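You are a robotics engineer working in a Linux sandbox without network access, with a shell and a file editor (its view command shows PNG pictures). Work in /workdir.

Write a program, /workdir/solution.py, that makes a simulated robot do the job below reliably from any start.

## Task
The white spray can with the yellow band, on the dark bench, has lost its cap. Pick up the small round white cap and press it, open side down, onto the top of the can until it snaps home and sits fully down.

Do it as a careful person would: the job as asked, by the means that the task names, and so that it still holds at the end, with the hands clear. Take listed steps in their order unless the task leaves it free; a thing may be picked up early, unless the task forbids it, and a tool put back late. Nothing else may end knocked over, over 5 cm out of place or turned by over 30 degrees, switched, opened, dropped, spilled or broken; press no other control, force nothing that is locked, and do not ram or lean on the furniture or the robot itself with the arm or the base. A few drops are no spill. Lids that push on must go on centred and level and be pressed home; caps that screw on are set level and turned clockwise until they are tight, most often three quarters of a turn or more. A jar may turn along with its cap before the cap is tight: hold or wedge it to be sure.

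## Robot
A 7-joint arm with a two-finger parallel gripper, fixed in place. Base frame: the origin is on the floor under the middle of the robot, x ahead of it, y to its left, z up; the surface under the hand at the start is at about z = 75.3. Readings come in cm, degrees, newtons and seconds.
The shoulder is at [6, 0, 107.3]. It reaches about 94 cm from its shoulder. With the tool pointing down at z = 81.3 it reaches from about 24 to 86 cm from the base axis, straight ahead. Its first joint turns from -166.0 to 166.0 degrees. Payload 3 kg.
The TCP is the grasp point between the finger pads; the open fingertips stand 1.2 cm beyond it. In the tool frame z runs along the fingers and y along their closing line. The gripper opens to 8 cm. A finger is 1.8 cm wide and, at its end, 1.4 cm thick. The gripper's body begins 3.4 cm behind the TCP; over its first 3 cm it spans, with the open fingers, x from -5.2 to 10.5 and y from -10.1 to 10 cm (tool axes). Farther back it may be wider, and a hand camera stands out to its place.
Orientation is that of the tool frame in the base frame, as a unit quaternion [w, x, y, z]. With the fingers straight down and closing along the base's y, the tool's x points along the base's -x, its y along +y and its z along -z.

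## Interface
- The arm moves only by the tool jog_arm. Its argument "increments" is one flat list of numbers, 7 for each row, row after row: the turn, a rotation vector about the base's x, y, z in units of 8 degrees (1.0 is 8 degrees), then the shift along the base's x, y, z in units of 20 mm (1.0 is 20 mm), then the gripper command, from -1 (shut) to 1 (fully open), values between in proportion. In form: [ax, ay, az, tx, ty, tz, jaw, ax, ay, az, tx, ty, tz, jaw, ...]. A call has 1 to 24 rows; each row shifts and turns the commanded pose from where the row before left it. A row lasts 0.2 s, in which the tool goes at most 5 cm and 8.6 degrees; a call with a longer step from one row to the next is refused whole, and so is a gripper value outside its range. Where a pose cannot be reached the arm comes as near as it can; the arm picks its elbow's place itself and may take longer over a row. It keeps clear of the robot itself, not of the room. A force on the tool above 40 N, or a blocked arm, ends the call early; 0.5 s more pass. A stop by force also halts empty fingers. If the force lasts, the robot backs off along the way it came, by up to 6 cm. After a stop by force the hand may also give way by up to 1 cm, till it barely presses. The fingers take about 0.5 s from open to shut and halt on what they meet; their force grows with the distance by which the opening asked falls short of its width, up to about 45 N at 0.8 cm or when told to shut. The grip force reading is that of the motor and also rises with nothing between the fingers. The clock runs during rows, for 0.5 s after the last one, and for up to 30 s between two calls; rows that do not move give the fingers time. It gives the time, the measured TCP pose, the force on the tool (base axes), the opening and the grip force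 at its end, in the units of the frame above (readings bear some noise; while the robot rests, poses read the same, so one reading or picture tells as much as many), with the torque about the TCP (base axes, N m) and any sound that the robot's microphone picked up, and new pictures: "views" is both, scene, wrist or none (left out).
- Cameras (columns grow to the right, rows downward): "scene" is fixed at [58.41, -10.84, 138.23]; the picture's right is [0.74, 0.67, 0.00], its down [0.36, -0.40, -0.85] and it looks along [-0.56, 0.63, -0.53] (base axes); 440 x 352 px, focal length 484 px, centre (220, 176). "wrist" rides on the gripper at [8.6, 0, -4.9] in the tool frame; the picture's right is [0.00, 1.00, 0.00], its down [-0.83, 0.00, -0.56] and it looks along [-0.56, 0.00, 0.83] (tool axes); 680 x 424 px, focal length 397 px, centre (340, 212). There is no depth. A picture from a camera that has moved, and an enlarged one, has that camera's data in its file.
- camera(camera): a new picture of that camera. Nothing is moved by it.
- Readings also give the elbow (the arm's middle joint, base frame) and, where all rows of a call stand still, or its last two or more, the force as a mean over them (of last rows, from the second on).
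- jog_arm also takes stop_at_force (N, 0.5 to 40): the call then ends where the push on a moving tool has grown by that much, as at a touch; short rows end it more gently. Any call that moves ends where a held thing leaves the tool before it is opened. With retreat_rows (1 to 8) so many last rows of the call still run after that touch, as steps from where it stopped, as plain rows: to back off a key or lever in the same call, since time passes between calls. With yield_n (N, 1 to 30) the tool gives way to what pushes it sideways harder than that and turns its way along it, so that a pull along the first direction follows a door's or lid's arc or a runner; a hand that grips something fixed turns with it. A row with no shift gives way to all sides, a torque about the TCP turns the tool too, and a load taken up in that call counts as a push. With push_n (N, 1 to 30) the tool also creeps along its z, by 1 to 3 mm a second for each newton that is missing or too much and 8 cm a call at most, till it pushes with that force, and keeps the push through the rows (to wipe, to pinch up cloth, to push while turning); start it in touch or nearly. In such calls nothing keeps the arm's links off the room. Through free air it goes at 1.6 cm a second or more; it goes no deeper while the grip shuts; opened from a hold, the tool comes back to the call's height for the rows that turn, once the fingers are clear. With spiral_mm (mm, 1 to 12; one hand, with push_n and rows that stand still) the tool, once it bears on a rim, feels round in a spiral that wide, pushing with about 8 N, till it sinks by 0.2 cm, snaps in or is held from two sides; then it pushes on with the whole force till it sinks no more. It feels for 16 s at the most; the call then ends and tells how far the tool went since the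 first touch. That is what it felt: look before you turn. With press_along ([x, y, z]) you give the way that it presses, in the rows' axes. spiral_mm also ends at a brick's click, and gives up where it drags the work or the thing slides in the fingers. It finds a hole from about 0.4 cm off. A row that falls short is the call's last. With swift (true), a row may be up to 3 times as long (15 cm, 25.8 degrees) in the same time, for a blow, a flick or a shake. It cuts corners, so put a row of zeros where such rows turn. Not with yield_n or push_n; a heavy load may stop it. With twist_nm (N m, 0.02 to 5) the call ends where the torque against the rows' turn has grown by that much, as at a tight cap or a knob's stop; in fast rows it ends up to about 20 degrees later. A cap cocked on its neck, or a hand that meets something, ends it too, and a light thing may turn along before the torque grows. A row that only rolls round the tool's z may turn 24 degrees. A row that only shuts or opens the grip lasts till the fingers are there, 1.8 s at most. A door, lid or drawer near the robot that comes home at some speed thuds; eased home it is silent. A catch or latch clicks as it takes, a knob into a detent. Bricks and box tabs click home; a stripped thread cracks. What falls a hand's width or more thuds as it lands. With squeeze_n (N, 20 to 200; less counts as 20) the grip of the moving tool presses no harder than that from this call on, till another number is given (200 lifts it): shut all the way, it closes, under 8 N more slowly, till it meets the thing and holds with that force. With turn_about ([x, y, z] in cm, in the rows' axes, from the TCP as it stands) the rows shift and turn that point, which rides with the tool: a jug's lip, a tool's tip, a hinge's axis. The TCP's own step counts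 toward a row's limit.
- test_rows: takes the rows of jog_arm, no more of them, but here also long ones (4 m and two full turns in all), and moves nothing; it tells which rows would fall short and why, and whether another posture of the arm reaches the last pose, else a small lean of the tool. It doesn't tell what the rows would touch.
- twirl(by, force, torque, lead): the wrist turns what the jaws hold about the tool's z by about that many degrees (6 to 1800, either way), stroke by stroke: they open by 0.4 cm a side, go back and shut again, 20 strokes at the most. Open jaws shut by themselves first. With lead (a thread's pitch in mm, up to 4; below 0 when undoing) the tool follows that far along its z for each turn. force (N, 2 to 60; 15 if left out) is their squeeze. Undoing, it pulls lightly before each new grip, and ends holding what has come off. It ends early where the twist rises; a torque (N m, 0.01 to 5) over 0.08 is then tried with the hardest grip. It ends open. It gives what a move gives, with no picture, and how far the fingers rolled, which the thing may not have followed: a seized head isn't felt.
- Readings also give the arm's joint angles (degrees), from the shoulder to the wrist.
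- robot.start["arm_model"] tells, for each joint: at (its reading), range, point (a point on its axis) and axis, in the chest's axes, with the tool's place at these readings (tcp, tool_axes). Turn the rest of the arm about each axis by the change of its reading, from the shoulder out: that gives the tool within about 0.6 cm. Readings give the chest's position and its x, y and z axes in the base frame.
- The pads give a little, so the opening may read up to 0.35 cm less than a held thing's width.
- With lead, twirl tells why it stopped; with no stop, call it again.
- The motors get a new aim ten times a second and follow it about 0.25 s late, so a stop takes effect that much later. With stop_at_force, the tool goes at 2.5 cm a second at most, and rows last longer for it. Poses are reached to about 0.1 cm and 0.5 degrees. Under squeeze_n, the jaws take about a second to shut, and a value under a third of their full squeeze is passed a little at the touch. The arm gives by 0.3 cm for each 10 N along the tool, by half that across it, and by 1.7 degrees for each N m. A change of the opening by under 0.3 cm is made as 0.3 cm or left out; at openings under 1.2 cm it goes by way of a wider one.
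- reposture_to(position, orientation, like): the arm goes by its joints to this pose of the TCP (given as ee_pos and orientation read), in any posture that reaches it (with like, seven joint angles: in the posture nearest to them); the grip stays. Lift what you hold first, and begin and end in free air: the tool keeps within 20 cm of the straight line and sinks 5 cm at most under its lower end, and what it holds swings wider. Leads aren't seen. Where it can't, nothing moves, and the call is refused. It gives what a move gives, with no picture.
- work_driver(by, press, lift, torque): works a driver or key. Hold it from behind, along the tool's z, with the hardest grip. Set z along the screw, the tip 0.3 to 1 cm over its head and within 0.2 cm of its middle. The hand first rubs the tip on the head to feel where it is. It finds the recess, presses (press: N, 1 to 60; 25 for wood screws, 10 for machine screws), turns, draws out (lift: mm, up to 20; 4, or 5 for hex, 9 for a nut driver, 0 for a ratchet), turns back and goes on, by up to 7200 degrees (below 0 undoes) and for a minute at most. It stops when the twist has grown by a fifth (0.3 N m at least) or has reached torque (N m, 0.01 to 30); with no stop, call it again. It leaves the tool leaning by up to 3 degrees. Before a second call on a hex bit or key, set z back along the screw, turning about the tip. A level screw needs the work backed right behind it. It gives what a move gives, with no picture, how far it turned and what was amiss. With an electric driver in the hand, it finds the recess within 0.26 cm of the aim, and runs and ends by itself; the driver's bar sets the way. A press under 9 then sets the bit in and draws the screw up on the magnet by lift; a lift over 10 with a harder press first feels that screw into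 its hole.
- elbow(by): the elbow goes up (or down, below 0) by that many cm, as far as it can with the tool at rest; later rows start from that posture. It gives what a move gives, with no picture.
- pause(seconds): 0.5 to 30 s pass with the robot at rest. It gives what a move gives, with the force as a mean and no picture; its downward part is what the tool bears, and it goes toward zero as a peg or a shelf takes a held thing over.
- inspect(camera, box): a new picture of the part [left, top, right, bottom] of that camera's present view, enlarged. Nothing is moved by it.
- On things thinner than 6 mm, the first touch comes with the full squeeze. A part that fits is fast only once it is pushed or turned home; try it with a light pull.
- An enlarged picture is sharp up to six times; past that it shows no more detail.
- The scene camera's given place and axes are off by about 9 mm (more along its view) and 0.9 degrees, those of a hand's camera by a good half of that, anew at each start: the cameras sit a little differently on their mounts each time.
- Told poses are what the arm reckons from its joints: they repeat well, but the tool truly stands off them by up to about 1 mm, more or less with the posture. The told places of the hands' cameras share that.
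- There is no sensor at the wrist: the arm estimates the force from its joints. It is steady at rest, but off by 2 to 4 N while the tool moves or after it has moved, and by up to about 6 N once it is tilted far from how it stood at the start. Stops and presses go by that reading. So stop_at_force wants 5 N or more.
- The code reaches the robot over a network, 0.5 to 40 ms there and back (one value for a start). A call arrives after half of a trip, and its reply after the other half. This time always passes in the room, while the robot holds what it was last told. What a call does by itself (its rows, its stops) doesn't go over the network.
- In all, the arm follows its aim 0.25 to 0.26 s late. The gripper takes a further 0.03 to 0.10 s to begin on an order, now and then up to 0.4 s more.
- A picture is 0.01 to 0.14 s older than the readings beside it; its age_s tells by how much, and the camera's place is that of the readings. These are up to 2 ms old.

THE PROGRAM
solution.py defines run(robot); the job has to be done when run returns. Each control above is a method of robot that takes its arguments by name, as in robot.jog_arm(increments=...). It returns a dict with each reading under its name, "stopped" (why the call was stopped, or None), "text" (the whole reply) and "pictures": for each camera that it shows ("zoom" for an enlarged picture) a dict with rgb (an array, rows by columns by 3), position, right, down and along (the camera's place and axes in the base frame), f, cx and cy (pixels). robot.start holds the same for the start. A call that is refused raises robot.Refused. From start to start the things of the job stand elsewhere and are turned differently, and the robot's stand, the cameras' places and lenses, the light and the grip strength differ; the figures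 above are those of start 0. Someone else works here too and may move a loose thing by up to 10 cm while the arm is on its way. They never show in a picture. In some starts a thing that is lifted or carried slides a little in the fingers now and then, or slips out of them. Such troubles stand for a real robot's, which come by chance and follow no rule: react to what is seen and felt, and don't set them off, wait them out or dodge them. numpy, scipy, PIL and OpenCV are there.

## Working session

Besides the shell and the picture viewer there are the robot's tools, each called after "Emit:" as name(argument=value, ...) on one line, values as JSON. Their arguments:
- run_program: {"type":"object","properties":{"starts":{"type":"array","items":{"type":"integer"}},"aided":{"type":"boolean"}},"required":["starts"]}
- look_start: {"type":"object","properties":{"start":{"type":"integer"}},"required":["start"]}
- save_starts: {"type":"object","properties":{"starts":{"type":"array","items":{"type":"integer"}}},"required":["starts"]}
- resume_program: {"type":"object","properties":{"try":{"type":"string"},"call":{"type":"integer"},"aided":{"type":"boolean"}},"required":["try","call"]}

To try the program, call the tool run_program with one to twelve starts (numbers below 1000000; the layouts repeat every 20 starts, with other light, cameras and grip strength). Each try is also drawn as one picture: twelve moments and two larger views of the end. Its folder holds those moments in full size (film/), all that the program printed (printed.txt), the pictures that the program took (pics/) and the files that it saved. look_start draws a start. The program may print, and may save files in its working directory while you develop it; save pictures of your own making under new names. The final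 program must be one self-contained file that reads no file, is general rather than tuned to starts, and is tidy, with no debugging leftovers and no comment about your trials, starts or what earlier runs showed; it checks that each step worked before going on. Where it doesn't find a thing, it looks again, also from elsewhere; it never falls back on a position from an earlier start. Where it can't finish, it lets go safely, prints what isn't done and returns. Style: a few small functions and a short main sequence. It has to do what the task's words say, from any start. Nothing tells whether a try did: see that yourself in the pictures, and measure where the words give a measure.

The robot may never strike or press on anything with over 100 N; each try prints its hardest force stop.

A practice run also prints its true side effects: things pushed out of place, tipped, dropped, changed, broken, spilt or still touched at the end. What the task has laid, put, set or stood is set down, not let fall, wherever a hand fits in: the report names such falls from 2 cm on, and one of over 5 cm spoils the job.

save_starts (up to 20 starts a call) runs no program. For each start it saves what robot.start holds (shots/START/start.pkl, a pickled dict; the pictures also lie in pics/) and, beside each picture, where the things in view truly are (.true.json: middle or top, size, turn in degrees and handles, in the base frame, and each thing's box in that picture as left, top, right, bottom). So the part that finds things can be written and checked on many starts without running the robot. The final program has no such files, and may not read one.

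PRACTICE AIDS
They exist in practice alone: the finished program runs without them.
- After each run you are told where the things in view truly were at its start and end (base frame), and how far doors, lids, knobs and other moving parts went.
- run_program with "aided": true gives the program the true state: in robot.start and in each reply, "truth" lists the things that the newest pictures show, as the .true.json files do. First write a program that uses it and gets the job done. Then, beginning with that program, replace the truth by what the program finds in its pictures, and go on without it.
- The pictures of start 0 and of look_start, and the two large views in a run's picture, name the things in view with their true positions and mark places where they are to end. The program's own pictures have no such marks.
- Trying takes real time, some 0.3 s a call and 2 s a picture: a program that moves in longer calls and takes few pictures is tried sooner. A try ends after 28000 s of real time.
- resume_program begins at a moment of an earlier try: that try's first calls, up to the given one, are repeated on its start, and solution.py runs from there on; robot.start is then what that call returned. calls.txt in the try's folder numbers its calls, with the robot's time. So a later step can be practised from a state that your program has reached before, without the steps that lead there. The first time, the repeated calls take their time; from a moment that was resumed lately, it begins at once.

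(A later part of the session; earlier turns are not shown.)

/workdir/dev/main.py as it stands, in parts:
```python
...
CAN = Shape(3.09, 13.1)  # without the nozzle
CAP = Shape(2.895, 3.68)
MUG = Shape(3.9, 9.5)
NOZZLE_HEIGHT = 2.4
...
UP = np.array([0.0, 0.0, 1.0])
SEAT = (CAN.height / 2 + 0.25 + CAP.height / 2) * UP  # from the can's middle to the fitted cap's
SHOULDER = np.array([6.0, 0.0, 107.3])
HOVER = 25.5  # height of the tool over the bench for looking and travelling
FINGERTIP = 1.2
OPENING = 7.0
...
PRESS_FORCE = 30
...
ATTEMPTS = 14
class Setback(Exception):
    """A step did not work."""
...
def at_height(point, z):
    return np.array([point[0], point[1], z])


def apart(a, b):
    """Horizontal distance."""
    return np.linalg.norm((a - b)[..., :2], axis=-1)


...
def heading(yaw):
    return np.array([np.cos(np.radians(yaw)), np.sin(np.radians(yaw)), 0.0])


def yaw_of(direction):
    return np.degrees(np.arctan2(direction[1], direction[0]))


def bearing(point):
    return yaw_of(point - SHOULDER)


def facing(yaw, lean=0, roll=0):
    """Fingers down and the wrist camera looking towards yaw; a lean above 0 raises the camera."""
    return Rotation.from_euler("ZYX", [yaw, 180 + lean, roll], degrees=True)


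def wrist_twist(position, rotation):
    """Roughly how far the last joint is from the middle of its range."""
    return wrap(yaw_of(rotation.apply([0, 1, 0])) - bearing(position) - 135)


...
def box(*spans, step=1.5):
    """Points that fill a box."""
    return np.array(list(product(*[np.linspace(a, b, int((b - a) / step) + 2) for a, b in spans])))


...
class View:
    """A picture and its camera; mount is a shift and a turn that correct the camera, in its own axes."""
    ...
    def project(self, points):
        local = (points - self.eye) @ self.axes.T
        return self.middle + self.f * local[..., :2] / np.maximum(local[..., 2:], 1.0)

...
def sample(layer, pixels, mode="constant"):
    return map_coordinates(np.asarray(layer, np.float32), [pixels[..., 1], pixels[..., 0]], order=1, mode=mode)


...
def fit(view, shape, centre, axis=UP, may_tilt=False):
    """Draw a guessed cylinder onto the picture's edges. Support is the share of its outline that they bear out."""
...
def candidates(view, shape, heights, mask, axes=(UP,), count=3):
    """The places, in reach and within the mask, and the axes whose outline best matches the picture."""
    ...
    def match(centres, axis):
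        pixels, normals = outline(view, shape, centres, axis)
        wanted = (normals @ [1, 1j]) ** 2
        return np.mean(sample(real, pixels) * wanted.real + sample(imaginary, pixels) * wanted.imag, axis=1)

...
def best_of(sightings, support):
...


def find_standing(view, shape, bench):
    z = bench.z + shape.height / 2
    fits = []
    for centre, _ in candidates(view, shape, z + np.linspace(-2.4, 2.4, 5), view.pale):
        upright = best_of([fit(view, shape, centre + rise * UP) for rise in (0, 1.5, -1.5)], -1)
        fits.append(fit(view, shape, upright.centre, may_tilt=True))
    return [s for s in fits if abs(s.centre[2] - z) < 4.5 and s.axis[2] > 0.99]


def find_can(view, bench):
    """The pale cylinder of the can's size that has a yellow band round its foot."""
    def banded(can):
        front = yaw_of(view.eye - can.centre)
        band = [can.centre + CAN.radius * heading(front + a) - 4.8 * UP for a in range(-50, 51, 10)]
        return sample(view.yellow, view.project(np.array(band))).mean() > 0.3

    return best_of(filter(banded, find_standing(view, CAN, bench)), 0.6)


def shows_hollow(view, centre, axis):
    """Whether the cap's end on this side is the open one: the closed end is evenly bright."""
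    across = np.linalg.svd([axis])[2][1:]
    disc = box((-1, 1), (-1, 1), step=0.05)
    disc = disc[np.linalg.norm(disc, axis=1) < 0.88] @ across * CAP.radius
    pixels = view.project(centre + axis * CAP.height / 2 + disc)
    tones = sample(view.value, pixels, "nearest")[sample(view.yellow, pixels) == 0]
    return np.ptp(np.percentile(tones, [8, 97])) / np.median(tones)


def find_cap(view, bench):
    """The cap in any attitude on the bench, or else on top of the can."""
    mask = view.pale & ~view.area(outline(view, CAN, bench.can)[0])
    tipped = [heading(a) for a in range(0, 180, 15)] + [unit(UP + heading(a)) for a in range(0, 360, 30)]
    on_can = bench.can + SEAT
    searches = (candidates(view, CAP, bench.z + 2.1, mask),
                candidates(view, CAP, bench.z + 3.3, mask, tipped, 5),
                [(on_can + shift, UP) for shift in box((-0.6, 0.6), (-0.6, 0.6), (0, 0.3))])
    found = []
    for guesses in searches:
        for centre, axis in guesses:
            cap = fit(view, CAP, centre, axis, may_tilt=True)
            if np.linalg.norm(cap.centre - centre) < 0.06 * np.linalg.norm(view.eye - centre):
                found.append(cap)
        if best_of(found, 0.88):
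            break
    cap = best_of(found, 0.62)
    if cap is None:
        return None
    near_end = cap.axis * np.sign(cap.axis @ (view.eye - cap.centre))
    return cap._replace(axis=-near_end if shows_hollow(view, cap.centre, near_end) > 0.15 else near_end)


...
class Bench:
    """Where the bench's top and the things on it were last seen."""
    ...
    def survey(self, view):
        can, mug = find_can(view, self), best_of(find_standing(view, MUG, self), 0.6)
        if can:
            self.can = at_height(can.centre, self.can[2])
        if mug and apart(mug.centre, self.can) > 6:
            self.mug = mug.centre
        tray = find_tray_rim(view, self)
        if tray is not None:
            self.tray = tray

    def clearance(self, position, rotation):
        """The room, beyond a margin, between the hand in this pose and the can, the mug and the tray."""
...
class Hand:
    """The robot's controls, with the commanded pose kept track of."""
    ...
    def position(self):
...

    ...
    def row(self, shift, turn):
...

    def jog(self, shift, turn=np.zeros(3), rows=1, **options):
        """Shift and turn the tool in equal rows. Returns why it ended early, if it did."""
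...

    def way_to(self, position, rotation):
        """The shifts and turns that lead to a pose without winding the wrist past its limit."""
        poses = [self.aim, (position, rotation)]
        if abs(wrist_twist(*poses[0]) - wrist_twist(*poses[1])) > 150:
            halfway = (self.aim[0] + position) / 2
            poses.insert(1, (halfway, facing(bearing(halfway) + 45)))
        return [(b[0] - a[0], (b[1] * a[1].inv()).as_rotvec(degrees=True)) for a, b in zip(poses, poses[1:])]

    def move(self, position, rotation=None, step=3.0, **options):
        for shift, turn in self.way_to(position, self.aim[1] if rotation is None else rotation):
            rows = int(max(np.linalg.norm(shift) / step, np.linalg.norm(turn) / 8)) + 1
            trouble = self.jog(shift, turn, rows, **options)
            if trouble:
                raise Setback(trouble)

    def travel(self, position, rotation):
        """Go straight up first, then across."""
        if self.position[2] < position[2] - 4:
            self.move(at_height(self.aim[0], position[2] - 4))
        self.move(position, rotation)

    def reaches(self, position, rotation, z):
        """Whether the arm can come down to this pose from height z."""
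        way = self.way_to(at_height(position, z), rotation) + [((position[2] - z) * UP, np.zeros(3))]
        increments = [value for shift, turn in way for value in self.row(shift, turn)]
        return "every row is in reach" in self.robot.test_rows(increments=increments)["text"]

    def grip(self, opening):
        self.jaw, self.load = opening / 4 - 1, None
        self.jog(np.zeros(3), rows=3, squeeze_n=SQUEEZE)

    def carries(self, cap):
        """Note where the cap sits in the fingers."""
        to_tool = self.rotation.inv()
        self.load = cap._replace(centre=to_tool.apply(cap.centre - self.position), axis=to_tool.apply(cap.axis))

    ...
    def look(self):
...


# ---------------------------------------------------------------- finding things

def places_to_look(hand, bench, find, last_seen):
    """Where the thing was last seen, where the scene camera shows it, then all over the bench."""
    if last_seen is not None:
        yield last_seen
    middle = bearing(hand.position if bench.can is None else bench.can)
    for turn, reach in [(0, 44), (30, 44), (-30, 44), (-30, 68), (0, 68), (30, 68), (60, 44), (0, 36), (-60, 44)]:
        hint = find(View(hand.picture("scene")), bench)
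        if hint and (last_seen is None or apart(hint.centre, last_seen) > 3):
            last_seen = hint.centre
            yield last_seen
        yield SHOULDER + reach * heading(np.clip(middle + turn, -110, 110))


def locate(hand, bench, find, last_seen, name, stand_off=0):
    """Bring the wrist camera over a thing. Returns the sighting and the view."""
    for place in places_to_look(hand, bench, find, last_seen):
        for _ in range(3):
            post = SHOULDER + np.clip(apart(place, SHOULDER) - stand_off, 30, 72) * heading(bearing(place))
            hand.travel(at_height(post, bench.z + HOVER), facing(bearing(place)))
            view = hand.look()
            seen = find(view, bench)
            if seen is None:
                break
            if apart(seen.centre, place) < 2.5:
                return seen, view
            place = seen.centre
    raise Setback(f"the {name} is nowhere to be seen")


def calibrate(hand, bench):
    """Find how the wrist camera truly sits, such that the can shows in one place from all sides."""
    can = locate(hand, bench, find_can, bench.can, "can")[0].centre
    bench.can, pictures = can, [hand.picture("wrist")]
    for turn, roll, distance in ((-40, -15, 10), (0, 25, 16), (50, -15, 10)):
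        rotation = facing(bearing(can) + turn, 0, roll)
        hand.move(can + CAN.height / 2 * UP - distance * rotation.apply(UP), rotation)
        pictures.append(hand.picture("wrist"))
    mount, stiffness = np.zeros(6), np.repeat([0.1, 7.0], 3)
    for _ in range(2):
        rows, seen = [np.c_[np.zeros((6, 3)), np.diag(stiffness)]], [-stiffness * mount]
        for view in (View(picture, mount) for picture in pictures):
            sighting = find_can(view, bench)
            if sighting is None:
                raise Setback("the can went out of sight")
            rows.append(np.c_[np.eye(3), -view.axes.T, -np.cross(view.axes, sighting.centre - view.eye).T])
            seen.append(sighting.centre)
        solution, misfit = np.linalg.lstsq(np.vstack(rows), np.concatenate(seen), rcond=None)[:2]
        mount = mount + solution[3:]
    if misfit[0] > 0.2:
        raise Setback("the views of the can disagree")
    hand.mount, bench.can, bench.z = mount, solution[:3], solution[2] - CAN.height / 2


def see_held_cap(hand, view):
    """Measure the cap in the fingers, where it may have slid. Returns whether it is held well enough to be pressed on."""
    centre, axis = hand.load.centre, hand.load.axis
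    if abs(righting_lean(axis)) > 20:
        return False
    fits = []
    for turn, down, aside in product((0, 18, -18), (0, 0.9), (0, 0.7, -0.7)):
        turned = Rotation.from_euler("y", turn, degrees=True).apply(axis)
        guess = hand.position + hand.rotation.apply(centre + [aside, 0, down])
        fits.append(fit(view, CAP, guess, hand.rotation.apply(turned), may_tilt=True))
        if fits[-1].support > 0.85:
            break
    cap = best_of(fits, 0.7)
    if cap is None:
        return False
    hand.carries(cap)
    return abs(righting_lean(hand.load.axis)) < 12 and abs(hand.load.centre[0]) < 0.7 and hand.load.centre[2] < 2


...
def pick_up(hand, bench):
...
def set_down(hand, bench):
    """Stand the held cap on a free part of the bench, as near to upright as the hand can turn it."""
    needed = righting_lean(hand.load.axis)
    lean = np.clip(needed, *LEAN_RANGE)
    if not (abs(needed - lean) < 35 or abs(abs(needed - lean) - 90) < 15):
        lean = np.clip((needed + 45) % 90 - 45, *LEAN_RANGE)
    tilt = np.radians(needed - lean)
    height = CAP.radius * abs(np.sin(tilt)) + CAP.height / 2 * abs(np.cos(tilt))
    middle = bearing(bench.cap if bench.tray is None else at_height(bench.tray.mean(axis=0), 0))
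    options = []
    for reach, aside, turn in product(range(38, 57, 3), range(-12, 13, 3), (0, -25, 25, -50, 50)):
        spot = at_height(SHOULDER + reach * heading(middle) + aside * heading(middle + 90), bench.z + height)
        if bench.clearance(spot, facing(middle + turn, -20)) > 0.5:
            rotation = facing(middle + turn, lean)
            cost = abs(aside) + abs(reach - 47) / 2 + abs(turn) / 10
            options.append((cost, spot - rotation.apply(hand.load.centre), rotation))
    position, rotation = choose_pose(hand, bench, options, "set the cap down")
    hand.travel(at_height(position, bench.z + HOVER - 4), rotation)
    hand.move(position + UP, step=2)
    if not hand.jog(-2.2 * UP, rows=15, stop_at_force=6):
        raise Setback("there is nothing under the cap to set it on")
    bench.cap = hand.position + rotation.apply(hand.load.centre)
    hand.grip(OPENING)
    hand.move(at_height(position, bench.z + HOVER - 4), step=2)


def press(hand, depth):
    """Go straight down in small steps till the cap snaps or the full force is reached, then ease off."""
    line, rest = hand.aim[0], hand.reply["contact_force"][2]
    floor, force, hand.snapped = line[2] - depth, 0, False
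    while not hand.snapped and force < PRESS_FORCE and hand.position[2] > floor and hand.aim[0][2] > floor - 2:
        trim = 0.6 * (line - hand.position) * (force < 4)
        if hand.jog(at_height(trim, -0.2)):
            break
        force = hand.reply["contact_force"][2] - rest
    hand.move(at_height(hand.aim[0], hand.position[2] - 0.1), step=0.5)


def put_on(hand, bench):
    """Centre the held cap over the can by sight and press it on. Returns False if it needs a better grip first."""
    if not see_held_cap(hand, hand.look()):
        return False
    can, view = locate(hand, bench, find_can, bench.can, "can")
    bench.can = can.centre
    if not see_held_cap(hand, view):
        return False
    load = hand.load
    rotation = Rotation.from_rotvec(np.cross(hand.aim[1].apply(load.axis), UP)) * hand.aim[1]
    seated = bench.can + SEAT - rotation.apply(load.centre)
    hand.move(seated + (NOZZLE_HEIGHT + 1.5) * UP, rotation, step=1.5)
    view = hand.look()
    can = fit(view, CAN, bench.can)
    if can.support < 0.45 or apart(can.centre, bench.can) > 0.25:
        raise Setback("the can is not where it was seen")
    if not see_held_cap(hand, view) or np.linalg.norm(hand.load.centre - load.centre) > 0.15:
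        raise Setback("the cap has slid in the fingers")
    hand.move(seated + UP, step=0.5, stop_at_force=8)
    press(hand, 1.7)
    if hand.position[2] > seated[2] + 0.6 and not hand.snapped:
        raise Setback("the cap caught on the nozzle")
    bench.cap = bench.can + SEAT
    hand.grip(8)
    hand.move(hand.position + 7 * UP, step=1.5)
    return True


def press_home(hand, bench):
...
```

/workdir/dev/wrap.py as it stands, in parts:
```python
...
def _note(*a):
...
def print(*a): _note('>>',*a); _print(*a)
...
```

```bash
cd /workdir && python3 - <<'EOF'
s=open('dev/main.py').read()
def rep(a,b):
    global s
    assert s.count(a)==1,(s.count(a),a)
    s=s.replace(a,b)
def between(a,b,new):
    global s
    i=s.index(a); j=s.index(b,i) if b else len(s)
    s=s[:i]+new+s[j:]
between('def find_standing','def find_cap','''def find_standing(view, shape, bench):
    """Pale cylinders on the bench. Their support allows for a camera that sits a little askew."""
    z = bench.z + shape.height / 2
    for centre, _ in candidates(view, shape, z + np.linspace(-2.4, 2.4, 5), view.pale):
        upright = best_of([fit(view, shape, centre + rise * UP) for rise in (0, 1.5, -1.5)], 0.3)
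        if upright and abs(upright.centre[2] - z) < 4.5:
            askew = fit(view, shape, upright.centre, may_tilt=True)
            yield upright._replace(support=max(upright.support, askew.support * (askew.axis[2] > 0.996)))


def find_can(view, bench):
    """The pale cylinder of the can's size that has a yellow band round its foot."""
    def banded(can):
        front = yaw_of(view.eye - can.centre)
        band = [can.centre + CAN.radius * heading(front + a) - 4.8 * UP for a in range(-50, 51, 10)]
        return sample(view.yellow, view.project(np.array(band))).mean() > 0.3

    return best_of(filter(banded, find_standing(view, CAN, bench)), 0.65)


def shows_hollow(view, centre, axis):
    """Whether the cap's end on this side is the open one: the closed end is evenly bright."""
    across = np.linalg.svd([axis])[2][1:]
    disc = box((-1, 1), (-1, 1), step=0.05)
    disc = disc[np.linalg.norm(disc, axis=1) < 0.88] @ across * CAP.radius
    pixels = view.project(centre + axis * CAP.height / 2 + disc)
    tones = sample(view.value, pixels, "nearest")[sample(view.yellow, pixels) == 0]
    return len(tones) > 0 and np.ptp(np.percentile(tones, [8, 97])) > 0.15 * np.median(tones)


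''')
rep("shows_hollow(view, cap.centre, near_end) > 0.15","shows_hollow(view, cap.centre, near_end)")
rep('''        can, mug = find_can(view, self), best_of(find_standing(view, MUG, self), 0.6)
        if can:
            self.can = at_height(can.centre, self.can[2])
        if mug and apart(mug.centre, self.can) > 6:
''','''        can = find_can(view, self)
        if can:
            self.can = at_height(can.centre, self.can[2])
        mug = best_of((s for s in find_standing(view, MUG, self) if apart(s.centre, self.can) > 6), 0.7)
        if mug:
''')
rep('''def facing(yaw''','''def polar(yaw, reach, z):
    """The point at this bearing and horizontal distance from the shoulder."""
    return at_height(SHOULDER + reach * heading(yaw), z)


def facing(yaw''')
rep('''        yield SHOULDER + reach * heading(np.clip(middle + turn, -110, 110))''','''        yield polar(np.clip(middle + turn, -100, 100), reach, bench.z)''')
rep('''            post = SHOULDER + np.clip(apart(place, SHOULDER) - stand_off, 30, 72) * heading(bearing(place))
            hand.travel(at_height(post, bench.z + HOVER), facing(bearing(place)))
''','''            reach = np.clip(apart(place, SHOULDER) - stand_off, 30, 72)
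            hand.travel(polar(bearing(place), reach, bench.z + HOVER), facing(bearing(place)))
''')
rep('''        spot = at_height(SHOULDER + reach * heading(middle) + aside * heading(middle + 90), bench.z + height)
''','''        spot = polar(middle, reach, bench.z + height) + aside * heading(middle + 90)
''')
rep('''# ---------------------------------------------------------------- finding things
''','''def clear_post(hand):
    """If the forearm is behind the post on the robot's stand, fold the arm and bring it past over the shoulder."""
    yaw, reach, z = bearing(hand.position), apart(hand.position, SHOULDER), hand.position[2]
    front, ahead = polar(70, 44, 112), facing(70)
    if yaw < 100 or hand.reaches(front, ahead, front[2]):
        return
    hand.move(polar(yaw + 8, reach + 8, z))
    for waypoint in (160, 46, 112), (175, 28, 123), (160, 10, 130), (60, 30, 123):
        hand.move(polar(*waypoint), ahead)
    hand.reposture(front, ahead, like=[70, -20, 0, 130, 0, 70, 0])


# ---------------------------------------------------------------- finding things
''')
rep('''    def grip(self, opening):''','''    def reposture(self, position, rotation, like):
        orientation = np.roll(rotation.as_quat(), 1).tolist()
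        self.reply = self.robot.reposture_to(position=position.tolist(), orientation=orientation, like=like)
        self.aim = self.position, self.rotation

    def grip(self, opening):''')
rep("cap = best_of(fits, 0.7)","cap = best_of(fits, 0.65)")
between('def press(hand','', '''def press(hand, depth):
    """Go straight down in small steps till the cap snaps or the full force is reached. Returns the force."""
    line, rest = hand.aim[0], hand.reply["contact_force"][2]
    floor, force = line[2] - depth, 0
    while not hand.snapped and force < PRESS_FORCE and hand.position[2] > floor and hand.aim[0][2] > floor - 2:
        trim = 0.4 * (line - hand.position) * (force < 4)
        trouble = hand.jog(at_height(trim, -0.2))
        if trouble:
            raise Setback(trouble)
        force = hand.reply["contact_force"][2] - rest
    hand.move(at_height(hand.aim[0], hand.position[2] - 0.1), step=0.5)
    return force


def line_up(hand, bench):
    """Centre and level the held cap just over the can. Returns False if it needs a better grip first."""
    if not see_held_cap(hand, hand.look()):
        return False
    can, view = locate(hand, bench, find_can, bench.can, "can")
    bench.can = can.centre
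    if not see_held_cap(hand, view):
        return False
    load = hand.load
    rotation = Rotation.from_rotvec(np.cross(hand.aim[1].apply(load.axis), UP)) * hand.aim[1]
    seated = bench.can + SEAT - rotation.apply(load.centre)
    hand.move(seated + (NOZZLE_HEIGHT + 1.5) * UP, rotation, step=1.5)
    view = hand.look()
    can = fit(view, CAN, bench.can)
    if can.support < 0.45 or apart(can.centre, bench.can) > 0.25:
        raise Setback("the can is not where it was seen")
    if not see_held_cap(hand, view) or np.linalg.norm(hand.load.centre - load.centre) > 0.15:
        raise Setback("the cap has slid in the fingers")
    hand.move(seated + UP, step=0.5, stop_at_force=8)
    return True


def press_home(hand, bench):
    """Press the cap on; if it slides in the fingers before it snaps, let go and press on its top."""
    force = press(hand, 1.7)
    if hand.snapped:
        return
    if not 8 < force < PRESS_FORCE:
        raise Setback("the cap missed its seat")
    bench.cap = bench.can + SEAT
    hand.release(7)
    cap = fit(hand.look(), CAP, bench.cap)
    if not is_seated(cap, bench):
        raise Setback("the cap does not sit on the can")
    hand.grip(0)
    hand.move(cap.centre + (CAP.height / 2 + FINGERTIP + 0.8) * UP, facing(bearing(cap.centre)), step=1)
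    press(hand, 1.5)


def is_seated(cap, bench):
    return cap.support > 0.55 and cap.axis[2] > 0.995 and np.linalg.norm(cap.centre - bench.can - SEAT) < 0.5


def attempt(hand, bench):
    """One go at the job, from whatever state things are in."""
    if not hand.mount.any():
        clear_post(hand)
        calibrate(hand, bench)
    if not hand.holding:
        pick_up(hand, bench)
    if line_up(hand, bench):
        press_home(hand, bench)
    else:
        set_down(hand, bench)


def finish(hand, bench):
    """Let go, lift the hand clear and look whether the cap sits as it should."""
    if hand.holding and not hand.snapped:
        set_down(hand, bench)
    hand.release(bench.z + HOVER - hand.position[2])
    if not hand.snapped:
        raise Setback("the cap has not snapped home on the can")
    if not is_seated(locate(hand, bench, find_cap, bench.can + SEAT, "cap")[0], bench):
        raise Setback("the cap snapped, but is not seen to sit level and fully down")


def run(robot):
    hand, bench = Hand(robot), Bench()
    for _ in range(ATTEMPTS):
        try:
            attempt(hand, bench)
        except (Setback, robot.Refused) as trouble:
            print(f"Setback: {trouble}.")
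        if hand.snapped:
            break
    try:
        finish(hand, bench)
        print("Done: the cap has snapped home and sits fully down on the can.")
    except (Setback, robot.Refused) as trouble:
        print(f"Not done: {trouble}.")
''')
rep('''    def carries(self, cap):''','''    def release(self, rise):
        """Open the fingers wide and go straight up."""
        self.grip(8)
        self.move(self.position + rise * UP, step=2)

    def carries(self, cap):''')
open('dev/main.py','w').write(s)
EOF
cat > dev/hooks.py <<'EOF'

def _trace(name, fmt=None):
    f=globals()[name]
    def g(*a,**k):
        r=f(*a,**k); _note('  =',name,fmt(r,*a) if fmt else r); return r
    globals()[name]=g
_s=lambda s,*a: None if s is None else f'{s.centre} {s.axis} {s.support:.2f}'
_trace('find_can',_s); _trace('find_cap',_s); _trace('press')
_trace('calibrate',lambda r,h,b: f'{h.mount[:3]} {np.degrees(h.mount[3:])} {b.can} z={b.z:.2f}')
_trace('see_held_cap',lambda r,h,v: f'{r} {_s(h.load)}')
_trace('is_seated',lambda r,c,b: f'{r} {c.centre-b.can-SEAT} {c.axis} {c.support:.2f}')
_trace('choose_pose',lambda r,h,b,o,p: f'{p} {r[0]} yaw {yaw_of(r[1].apply([0,1,0]))-90:.0f} lean {np.degrees(np.arcsin(r[1].apply([1,0,0])[2])):.0f} room {b.clearance(*r):.2f} mug {b.mug}')
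_trace('find_tray_rim',lambda r,*a: None if r is None else f'{r.mean(0)} {np.round(cv2.minAreaRect(np.float32(r))[1],1)}')
EOF
cat dev/main.py dev/wrap.py dev/hooks.py > solution.py; python3 -c "import solution"
```

```text
(no output)
```

Emit:
run_program(starts=[20,24,29,1067,1121], aided=true)

```text
start 20: the program ran to its end; ended at 60 s after 42 calls; force stops 0; side effects: none; picture: runs/018_start20/film.png
truly, at the start (base frame, cm): spray can middle [23.3, 34.7, 82.1], turned 58.0 degrees
truly, at the end (base frame, cm): spray can middle [23.3, 34.7, 82.1], turned 58.0 degrees; spray can cap middle [23.3, 34.7, 89.5], turned 24.0 degrees; cotton rag middle [39.6, 55.7, 74.4], its own corners [[42.6, 43.4, 74.4], [51.9, 58.6, 74.4], [36.6, 67.7, 74.4], [27.5, 52.8, 74.4]], 100% lying open; counting tray middle [26.1, 67.6, 76.1], turned 48.0 degrees
Done: the cap has snapped home and sits fully down on the can.

start 24: the program ran to its end; ended at 55 s after 42 calls; force stops 0; side effects: none; picture: runs/018_start24/film.png
truly, at the start (base frame, cm): spray can middle [25.1, 44.0, 83.4], turned 110.0 degrees; piercing punch middle [-15.7, 65.7, 87.6], turned 38.0 degrees; piercing punch middle [-9.9, 72.2, 87.6], turned -161.0 degrees
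truly, at the end (base frame, cm): spray can middle [24.9, 44.1, 83.4], turned 110.0 degrees; spray can cap middle [24.9, 44.1, 90.9], turned 32.0 degrees; cotton rag middle [42.4, 56.3, 75.8], its own corners [[44.2, 43.8, 75.8], [54.8, 58.1, 75.8], [40.5, 68.5, 75.8], [30.1, 54.5, 75.8]], 100% lying open; counting tray middle [30.0, 69.4, 77.4], turned 43.0 degrees
Done: the cap has snapped home and sits fully down on the can.

start 29: the program ran to its end; ended at 63 s after 49 calls; force stops 0; side effects: none; picture: runs/018_start29/film.png
truly, at the start (base frame, cm): spray can middle [14.3, 46.8, 81.7], turned -80.0 degrees; piercing punch middle [-16.7, 60.3, 85.9], turned 42.0 degrees; piercing punch middle [-11.3, 67.2, 85.9], turned -156.0 degrees
truly, at the end (base frame, cm): spray can middle [14.3, 46.8, 81.7], turned -80.0 degrees; spray can cap middle [14.3, 46.8, 89.2], turned 41.0 degrees; piercing punch middle [-11.3, 67.2, 85.9], turned -156.0 degrees; counting tray middle [28.7, 67.3, 75.7], turned 47.0 degrees; piercing punch middle [-5.2, 73.6, 85.9], turned 47.0 degrees; piercing punch middle [-16.7, 60.3, 85.9], turned 42.0 degrees; cotton rag middle [41.9, 55.1, 74.1], its own corners [[44.7, 42.8, 74.1], [54.2, 57.9, 74.1], [39.1, 67.2, 74.1], [29.8, 52.5, 74.1]], 100% lying open; piercing punch middle [0.9, 80.4, 85.9], turned 7.0 degrees; piercing punch middle [7.3, 86.4, 85.9], turned 7.0 degrees
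Done: the cap has snapped home and sits fully down on the can.

start 1067: the program ran to its end; ended at 24 s after 32 calls; force stops 0; side effects: none; picture: runs/018_start1067/film.png
truly, at the start (base frame, cm): spray can middle [3.1, 41.5, 83.0], turned 43.0 degrees
truly, at the end (base frame, cm): spray can middle [3.1, 41.5, 83.0], turned 43.0 degrees
Setback: a pose was out of reach.
Setback: a pose was out of reach.
Setback: a pose was out of reach.
Setback: a pose was out of reach.
Setback: a pose was out of reach.
Setback: a pose was out of reach.
Setback: a pose was out of reach.
Setback: a pose was out of reach.
Setback: a pose was out of reach.
Setback: a pose was out of reach.
Setback: a pose was out of reach.
Setback: a pose was out of reach.
Setback: a pose was out of reach.
Setback: a pose was out of reach.
Not done: a pose was out of reach.

start 1121: the program ran to its end; ended at 64 s after 50 calls; force stops 0; side effects: none; picture: runs/018_start1121/film.png
truly, at the start (base frame, cm): spray can middle [6.1, 53.9, 81.7], turned -105.0 degrees; piercing punch middle [-25.6, 61.4, 85.9], turned 44.0 degrees; piercing punch middle [-20.4, 68.4, 85.9], turned -154.0 degrees; piercing punch middle [-14.6, 75.0, 85.9], turned 49.0 degrees
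truly, at the end (base frame, cm): spray can middle [6.1, 53.9, 81.7], turned -105.0 degrees; spray can cap middle [6.1, 53.9, 89.2], turned 53.0 degrees; counting tray middle [19.5, 70.0, 75.8], turned 50.0 degrees; piercing punch middle [-14.6, 75.0, 85.9], turned 49.0 degrees; piercing punch middle [-8.7, 82.1, 85.9], turned 9.0 degrees; cotton rag middle [33.2, 58.3, 74.1], its own corners [[36.5, 46.2, 74.1], [45.4, 61.5, 74.1], [30.0, 70.3, 74.1], [21.2, 55.2, 74.1]], 100% lying open; piercing punch middle [-2.5, 88.3, 85.9], turned 9.0 degrees; piercing punch middle [3.4, 95.4, 85.9], turned -149.0 degrees
Done: the cap has snapped home and sits fully down on the can.
```

```bash
cd /workdir && head -9 runs/018_start1067/trace.txt | cut -c1-250; python3 -c "
import pickle
L=pickle.load(open('runs/018_start1067/log.pkl','rb'))
for n,k,r in L[1:8]:
    if n=='jog_arm': print(r['ee_pos'],r['orientation'],r['joint angles'],[v for a,v in r.items() if a.startswith('out of')])
"; grep -h "is_seated" runs/018_*/trace.txt; grep -h "calibrate" runs/018_*/trace.txt;  sed -n '/see_held/,$p' runs/018_start24/trace.txt | cut -c1-150
```

```text
#1 test would fall short: row 1, 2 (row 1: the arm would meet the robot's body; short by 27.4 cm and 45.0 degrees; another posture of the arm reaches the last pose)
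#2 jog [] t=5.1 p=[-26.53, 35.82, 110.16] F=[-0.1, -0.8, -0.4] w=7.99 
#3 jog [] t=10.2 p=[-31.87, 36.54, 110.19] F=[-0.8, 2.1, 0.6] w=7.99 
#4 jog [] t=11.9 p=[-32.33, 34.53, 110.36] F=[0.7, -1.2, -0.2] w=7.99 {out of reach, approached as far as the arm can: row 5 (row 5: joint 2, 7 at its end (1 is at the shoulder); short by 0}
>> Setback: a pose was out of reach.
#5 test would fall short: row 1, 2, 3 (row 1: joint 2, 7 at its end (1 is at the shoulder); short by 26.7 cm and 176.0 degrees; another posture of the arm reaches the last pose)
#6 jog [] t=12.6 p=[-32.62, 34.38, 110.36] F=[1.2, -1.1, -1.1] w=7.99 {out of reach, approached as far as the arm can: row 1 (row 1: joint 2, 7 at its end (1 is at the shoulder); short by 2}
>> Setback: a pose was out of reach.
#7 test would fall short: row 1, 2, 3 (row 1: joint 2, 7 at its end (1 is at the shoulder); short by 26.8 cm and 176.0 degrees; another posture of the arm reaches the last pose)
[-26.53, 35.82, 110.16] [0.003, 1.0, -0.023, 0.001] [67.5, -24.5, 58.2, 126.5, 22.3, 68.9, -62.7] []
[-31.87, 36.54, 110.19] [0.002, 0.003, 1.0, 0.0] [38.2, -56.6, 73.4, 115.3, 52.9, 89.0, 98.6] []
[-32.33, 34.53, 110.36] [0.001, 0.274, 0.962, -0.001] [20.3, -98.7, 53.7, 113.9, 82.9, 126.7, 118.7] ['row 5 (row 5: joint 2, 7 at its end (1 is at the shoulder); short by 0.5 cm and 8.0 degrees)']
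[-32.62, 34.38, 110.36] [0.002, 0.27, 0.963, 0.003] [20.6, -98.8, 53.7, 113.8, 82.9, 126.4, 118.6] ['row 1 (row 1: joint 2, 7 at its end (1 is at the shoulder); short by 2.4 cm and 1.0 degrees)']
  = is_seated True [ 0.05 -0.03  0.03] [0. 0. 1.] 1.00
  = is_seated True [-0.08 -0.13  0.03] [-0.  0.  1.] 0.97
  = is_seated True [-0.17 -0.03  0.03] [0.01 0.   1.  ] 0.96
  = is_seated True [-0.03 -0.07  0.08] [ 0. -0.  1.] 1.00
  = calibrate [-0.54  0.51  1.37] [-0.18 -0.1  -0.07] [ 6.16 53.86 80.52] z=73.97
  = calibrate [ 0.17  0.36 -0.47] [-0.16 -0.07  0.04] [23.25 34.72 80.86] z=74.31
  = calibrate [ 0.07 -0.34  1.25] [-0.09 -0.25 -0.16] [25.15 44.05 82.13] z=75.58
  = calibrate [-0.22 -0.04 -0.08] [ 0.24  0.13 -0.04] [14.26 46.76 80.48] z=73.93
  = see_held_cap True [ 0.01 -0.14  0.87] [ 0.   -0.01 -1.  ] 0.82
#25 jog [] t=37.2 p=[30.04, 69.46, 96.98] F=[1.1, 0.0, 1.0] w=5.93 
#26 jog [] t=39.6 p=[24.93, 44.0, 100.92] F=[-0.5, -0.3, -0.3] w=5.93 
#27 wrist [(can, 25.1, 44.0, 83.4, 0), (cap, 24.9, 44.0, 100.1, 0), (ray, 30.0, 69.4, 77.4, 0)]
  = find_can [25.16 44.09 82.15] [0. 0. 1.] 0.98
  = see_held_cap True [-0.03 -0.13  0.88] [ 0.01 -0.01 -1.  ] 0.82
#28 jog [] t=42.6 p=[24.87, 44.14, 95.42] F=[0.2, -1.6, 0.6] w=5.93 
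#29 wrist [(can, 25.1, 44.0, 83.4, 0), (cap, 24.8, 44.1, 94.6, 1), (ray, 30.0, 69.4, 77.4, 0)]
  = see_held_cap True [ 0.01 -0.12  0.86] [ 0.01 -0.01 -1.  ] 0.82
#30 jog [8] t=45.4 p=[24.85, 44.15, 92.52] F=[0.6, -0.6, 1.7] w=5.93 
#31 jog [] t=46.1 p=[24.97, 44.12, 92.46] F=[0.4, -0.6, 1.7] w=5.93 
#32 jog [] t=46.8 p=[24.96, 44.11, 92.19] F=[0.4, -0.3, 1.9] w=5.93 
#33 jog [] t=47.5 p=[24.94, 44.12, 91.98] F=[0.1, 0.0, 2.0] w=5.93 
#34 jog [] t=48.2 p=[24.97, 44.11, 91.88] F=[-0.3, 0.6, 3.5] w=5.93 
#35 jog [] t=48.9 p=[24.99, 44.2, 91.84] F=[-2.2, -0.8, 8.3] w=5.93 
#36 jog [] t=49.6 p=[24.97, 44.19, 91.82] F=[-2.4, -1.1, 10.6] w=5.93 
#37 jog [] t=50.3 p=[24.96, 44.18, 91.73] F=[-2.0, -1.8, 12.1] w=5.93 {heard: snap}
#38 jog [] t=51.0 p=[24.96, 44.15, 91.73] F=[-1.3, -0.4, 6.7] w=5.93 
  = press 10.4
#39 jog [30] t=52.7 p=[24.94, 44.13, 91.72] F=[1.2, 0.2, 1.7] w=8.02 
#40 jog [] t=54.2 p=[24.79, 44.14, 100.99] F=[0.3, -1.1, -1.5] w=8.02 
#41 jog [] t=54.9 p=[25.02, 44.08, 100.96] F=[0.0, -0.7, -0.8] w=8.02 
#42 wrist [(can, 24.9, 44.1, 83.4, 0), (cap, 24.9, 44.1, 90.9, 0), (ray, 30.0, 69.4, 77.4, 0)]
  = find_cap [24.98 44.06 90.82] [0.01 0.   1.  ] 0.96
  = is_seated True [-0.17 -0.03  0.03] [0.01 0.   1.  ] 0.96
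>> Done: the cap has snapped home and sits fully down on the can.
```

```bash
cd /workdir && cat > dev/t7.py <<'EOF'
import sys,pickle,glob,time,re; sys.path.insert(0,'/workdir/dev')
import os; os.environ['OMP_NUM_THREADS']='1'
import main as M, numpy as np
from scipy.spatial.transform import Rotation as R
from multiprocessing import Pool
np.set_printoptions(precision=3,suppress=True,linewidth=200)
def solve(pics,first,ends,stf):
    mount=np.zeros(6); stiff=np.repeat([0.05,stf],3)
    for it in range(3):
        rows,seen=[np.c_[np.zeros((6,3)),np.diag(stiff)]],[-stiff*mount]
        for v,f in zip((M.View(p,mount) for p in pics),first):
            s=M.fit(v,M.CAN,f.centre if it==0 else sol[:3],may_tilt=len(ends)>1)
            for e,w in ends:
                p=s.centre+e*M.CAN.height*s.axis
                rows.append(w*np.c_[np.eye(3),-v.axes.T,-np.cross(v.axes,p-v.eye).T]); seen.append(w*(p-e*M.CAN.height*M.UP))
        sol,mis=np.linalg.lstsq(np.vstack(rows),np.concatenate(seen),rcond=None)[:2]
        mount=mount+sol[3:]
    return sol[:3],mount,mis[0]
VAR={'old':([(0,1)],7),'up3':([(0,1)],2),'both7':([(.5,1),(-.5,1)],7),'both2':([(.5,1),(-.5,1)],2),'long':([(1.5,1),(-1.5,1)],3),'long1':([(1,1),(-1,1)],3)}
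def job(d):
    L=pickle.load(open(d+'/log.pkl','rb')); tr=open(d+'/trace.txt').read()
    if 'Done' not in tr: return None
    W=[i for i,(n,k,r) in enumerate(L) if n=='camera' and k['camera']=='wrist']
    j=[a for a in range(len(W)-1) if W[a+1]==W[a]+1][0]+1
    P=lambda i:L[i][2]['pictures']['wrist']
    pics=[P(i) for i in W[j:j+4]]; first=[M.find_can(M.View(p),M.Bench()) for p in pics]
    g=[i for i,(n,k,r) in enumerate(L) if k.get('squeeze_n') and 5<r['width']<6.5][-1]
    pose=lambda i:[(np.array(r['ee_pos']),R.from_quat(np.roll(r['orientation'],-1))) for n,k,r in L[:i+1] if n=='jog_arm'][-1]
    bef=[i for i in W if i<g][-2:]; aft=[i for i in W if i>g][0]
    T=lambda i,n:np.array([t for t in L[i][2]['truth'] if t['name']==n][0]['centre'])
    o={}
    for name,a in VAR.items():
        can,mount,mis=solve(pics,first,*a); x=[]
        for i,h in ((bef[0],g),(bef[1],g),(aft,aft)):
            s=M.fit(M.View(P(i),mount),M.CAP,T(i,'spray can cap'),may_tilt=True); p,r=pose(h); x+=list(r.inv().apply(s.centre-p))
        x=np.array(x); o[name]=np.r_[x[6]-x[0],x[6]-x[3],x[7],x[8]-x[2],(can-T(W[j],'spray can'))[:2],mis,np.degrees(mount[3:])]
    return o
if __name__=='__main__':
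    D=sorted(glob.glob('/workdir/runs/00[78]_*')+glob.glob('/workdir/runs/018_*'))
    Rr=[r for r in Pool(2).map(job,D) if r]
    print('held-far x, held-near x, held y, held-far z, can xy err, misfit, rot')
    for var in VAR:
        A=np.array([r[var] for r in Rr]); print(var,'\n mean',A.mean(0),'\n sd  ',A.std(0),'\n max ',abs(A).max(0))
EOF
time python3 dev/t7.py
```

```text
held-far x, held-near x, held y, held-far z, can xy err, misfit, rot
old 
 mean [ 0.042  0.023 -0.005 -0.049  0.007  0.003  0.007 -0.01   0.011 -0.009] 
 sd   [0.095 0.035 0.061 0.04  0.044 0.06  0.004 0.145 0.131 0.077] 
 max  [0.23  0.089 0.149 0.134 0.089 0.154 0.02  0.301 0.23  0.188]
up3 
 mean [ 0.043  0.023  0.005 -0.048  0.016  0.004  0.01  -0.018 -0.055 -0.027] 
 sd   [0.158 0.051 0.18  0.039 0.051 0.059 0.015 0.442 0.811 0.434] 
 max  [0.467 0.132 0.545 0.126 0.106 0.149 0.069 1.008 2.135 0.899]
both7 
 mean [ 0.026  0.019  0.006 -0.048  0.001  0.004  0.012  0.039 -0.024  0.007] 
 sd   [0.032 0.022 0.034 0.04  0.051 0.066 0.005 0.308 0.193 0.246] 
 max  [0.088 0.055 0.065 0.132 0.107 0.161 0.024 0.727 0.404 0.809]
both2 
 mean [ 0.024  0.018  0.007 -0.048  0.001  0.004  0.009  0.045 -0.046  0.034] 
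 sd   [0.025 0.021 0.031 0.039 0.052 0.065 0.003 0.349 0.233 0.356] 
 max  [0.078 0.059 0.061 0.131 0.111 0.159 0.016 0.823 0.356 1.085]
long 
 mean [ 0.022  0.018  0.006 -0.049  0.002  0.004  0.021  0.056 -0.014 -0.011] 
 sd   [0.026 0.021 0.032 0.04  0.051 0.064 0.011 0.353 0.198 0.364] 
 max  [0.079 0.062 0.065 0.131 0.107 0.16  0.057 0.842 0.309 1.182]
long1 
 mean [ 0.022  0.018  0.006 -0.049  0.001  0.004  0.014  0.054 -0.019 -0.004] 
 sd   [0.025 0.022 0.031 0.041 0.051 0.065 0.006 0.349 0.204 0.352] 
 max  [0.079 0.06  0.062 0.137 0.108 0.16  0.031 0.836 0.3   1.146]
real	1m12.518s
user	2m7.972s
sys	0m0.854s
```

```bash
cd /workdir && python3 - <<'EOF'
s=open('dev/main.py').read()
def rep(a,b):
    global s
    assert s.count(a)==1,(s.count(a),a)
    s=s.replace(a,b)
def between(a,b,new):
    global s
    i=s.index(a); j=s.index(b,i) if b else len(s)
    s=s[:i]+new+s[j:]
rep("such that the can shows in one place from all sides","such that the can shows upright and in one place from all sides")
between('    mount, stiffness = np.zeros(6)','def see_held_cap','''    rows, seen = [np.c_[np.zeros((6, 3)), np.diag(np.repeat([0.05, 3.0], 3))]], [np.zeros(6)]
    sightings = [(view, can) for view in map(View, pictures) if (can := find_can(view, bench))]
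    if len(sightings) < 3:
        raise Setback("the can went out of sight")
    for view, can in sightings:
        can = fit(view, CAN, can.centre, may_tilt=True)
        for rise in (CAN.height / 2, -CAN.height / 2):
            end = can.centre + rise * can.axis
            rows.append(np.c_[np.eye(3), -view.axes.T, -np.cross(view.axes, end - view.eye).T])
            seen.append(end - rise * UP)
    solution, misfit = np.linalg.lstsq(np.vstack(rows), np.concatenate(seen), rcond=None)[:2]
    if misfit[0] > 0.2:
        raise Setback("the views of the can disagree")
    bench.can, bench.z, hand.mount = solution[:3], solution[2] - CAN.height / 2, solution[3:]


''')
between('    def way_to(','    def reposture','''    def move(self, position, rotation=None, step=3.0, **options):
        shift, turn = change(self.aim, (position, self.aim[1] if rotation is None else rotation))
        rows = int(max(np.linalg.norm(shift) / step, np.linalg.norm(turn) / 8)) + 1
        trouble = self.jog(shift, turn, rows, **options)
        if trouble:
            raise Setback(trouble)

    def route(self, position, rotation):
        """The poses that lead to this one: straight up first, then across without winding the wrist past its limit."""
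        poses = [(at_height(self.aim[0], max(self.aim[0][2], position[2] - 4)), self.aim[1])]
        if abs(wrist_twist(*self.aim) - wrist_twist(position, rotation)) > 150:
            halfway = (poses[0][0] + position) / 2
            poses.append((halfway, facing(bearing(halfway) + 45)))
        return poses[int(self.aim[0][2] > position[2] - 4.5):] + [(position, rotation)]

    def travel(self, position, rotation):
        for pose in self.route(position, rotation):
            self.move(*pose)

    def reaches(self, position, rotation, z):
        """Whether the arm can travel at height z and come down to this pose."""
        poses = [self.aim] + self.route(at_height(position, z), rotation) + [(position, rotation)]
        increments = [value for a, b in zip(poses, poses[1:]) for value in self.row(*change(a, b))]
        return "every row is in reach" in self.robot.test_rows(increments=increments)["text"]

''')
rep('''def wrist_twist(''','''def change(pose, other):
    """The shift and the turn from one pose to another."""
    return other[0] - pose[0], (other[1] * pose[1].inv()).as_rotvec(degrees=True)


def wrist_twist(''')
open('dev/main.py','w').write(s)
EOF
grep -n "HOVER" dev/main.py
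```

```text
29:HOVER = 25.5  # height of the tool over the bench for looking and travelling
450:            hand.travel(polar(bearing(place), reach, bench.z + HOVER), facing(bearing(place)))
511:        if hand.reaches(*options[index][1:], bench.z + HOVER - 4):
539:    hand.travel(at_height(position, bench.z + HOVER - 4), rotation)
553:    hand.move(at_height(hand.aim[0], bench.z + HOVER - 4))
573:    hand.travel(at_height(position, bench.z + HOVER - 4), rotation)
579:    hand.move(at_height(position, bench.z + HOVER - 4), step=2)
656:    hand.release(bench.z + HOVER - hand.position[2])
```

```bash
cd /workdir && python3 - <<'EOF'
s=open('dev/main.py').read()
def rep(a,b,n=1):
    global s
    assert s.count(a)==n,(s.count(a),a)
    s=s.replace(a,b)
rep('''        poses = [(at_height(self.aim[0], max(self.aim[0][2], position[2] - 4)), self.aim[1])]
        if abs(wrist_twist(*self.aim) - wrist_twist(position, rotation)) > 150:
            halfway = (poses[0][0] + position) / 2
            poses.append((halfway, facing(bearing(halfway) + 45)))
        return poses[int(self.aim[0][2] > position[2] - 4.5):] + [(position, rotation)]
''','''        above = at_height(self.aim[0], position[2])
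        poses = [(above, self.aim[1])] if self.aim[0][2] < position[2] - 3 else []
        if abs(wrist_twist(*self.aim) - wrist_twist(position, rotation)) > 150:
            halfway = (above + position) / 2
            poses.append((halfway, facing(bearing(halfway) + 45)))
        return poses + [(position, rotation)]
''')
s=s.replace("bench.z + HOVER - 4","bench.z + HOVER")
open('dev/main.py','w').write(s)
EOF
cat > dev/drop.py <<'EOF'

# ---- practice: let the cap fall once, to exercise the recovery
_line_up=line_up; _state={'n':0}
def line_up(hand,bench):
    if _state['n']==0:
        _state['n']=1
        rng=np.random.default_rng(int(abs(hand.robot.start['ee_pos'][0])*100))
        f=rng.uniform(*DROP_F); lean=rng.uniform(*DROP_LEAN)*rng.choice([-1,1])
        p=at_height(bench.cap+f*(bench.can-bench.cap),bench.z+(rng.uniform(9,20) if f<.1 else HOVER))+np.r_[rng.uniform(-1.5,1.5,2),0]
        hand.move(p,facing(bearing(p),-abs(lean),lean/3))
        hand.grip(OPENING)
        raise Setback('practice drop')
    return _line_up(hand,bench)
EOF
(cat dev/main.py dev/wrap.py dev/hooks.py dev/drop.py; echo "DROP_F=(0,0.1);DROP_LEAN=(15,40)") > solution.py; python3 -c "import solution"
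cat > dev/story.py <<'EOF'
import sys,glob,re
for d in sorted(glob.glob(f'/workdir/runs/{sys.argv[1]}_*'),key=lambda d:int(d.split('start')[1])):
    if len(sys.argv)>2 and d.split('start')[1] not in sys.argv[2:]: continue
    print('==',d.split('/')[-1]); on=False; truth=''; n=0
    for l in open(d+'/trace.txt'):
        l=re.sub(r' +',' ',l.strip())
        if l.startswith('>>'): on=True
        m=re.match(r'(#\d+) wrist',l)
        if m: t=re.search(r'\(cap, ([^)]*)',l); truth=m[1]+' T:'+(t[1] if t else '-')
        if on and n<int(__import__('os').environ.get('N',12)) and (l.startswith(('>>','= find_cap','= choose')) or 'stopped' in l or 'see_held_cap False' in l):
            if 'practice' in l: continue
            n+=1; print('  ',re.sub(r' mug .*','',l)[:130].replace('= choose_pose ','').replace('= find_cap ',''),truth if 'find_cap' in l else '')
EOF
```

```text
(no output)
```

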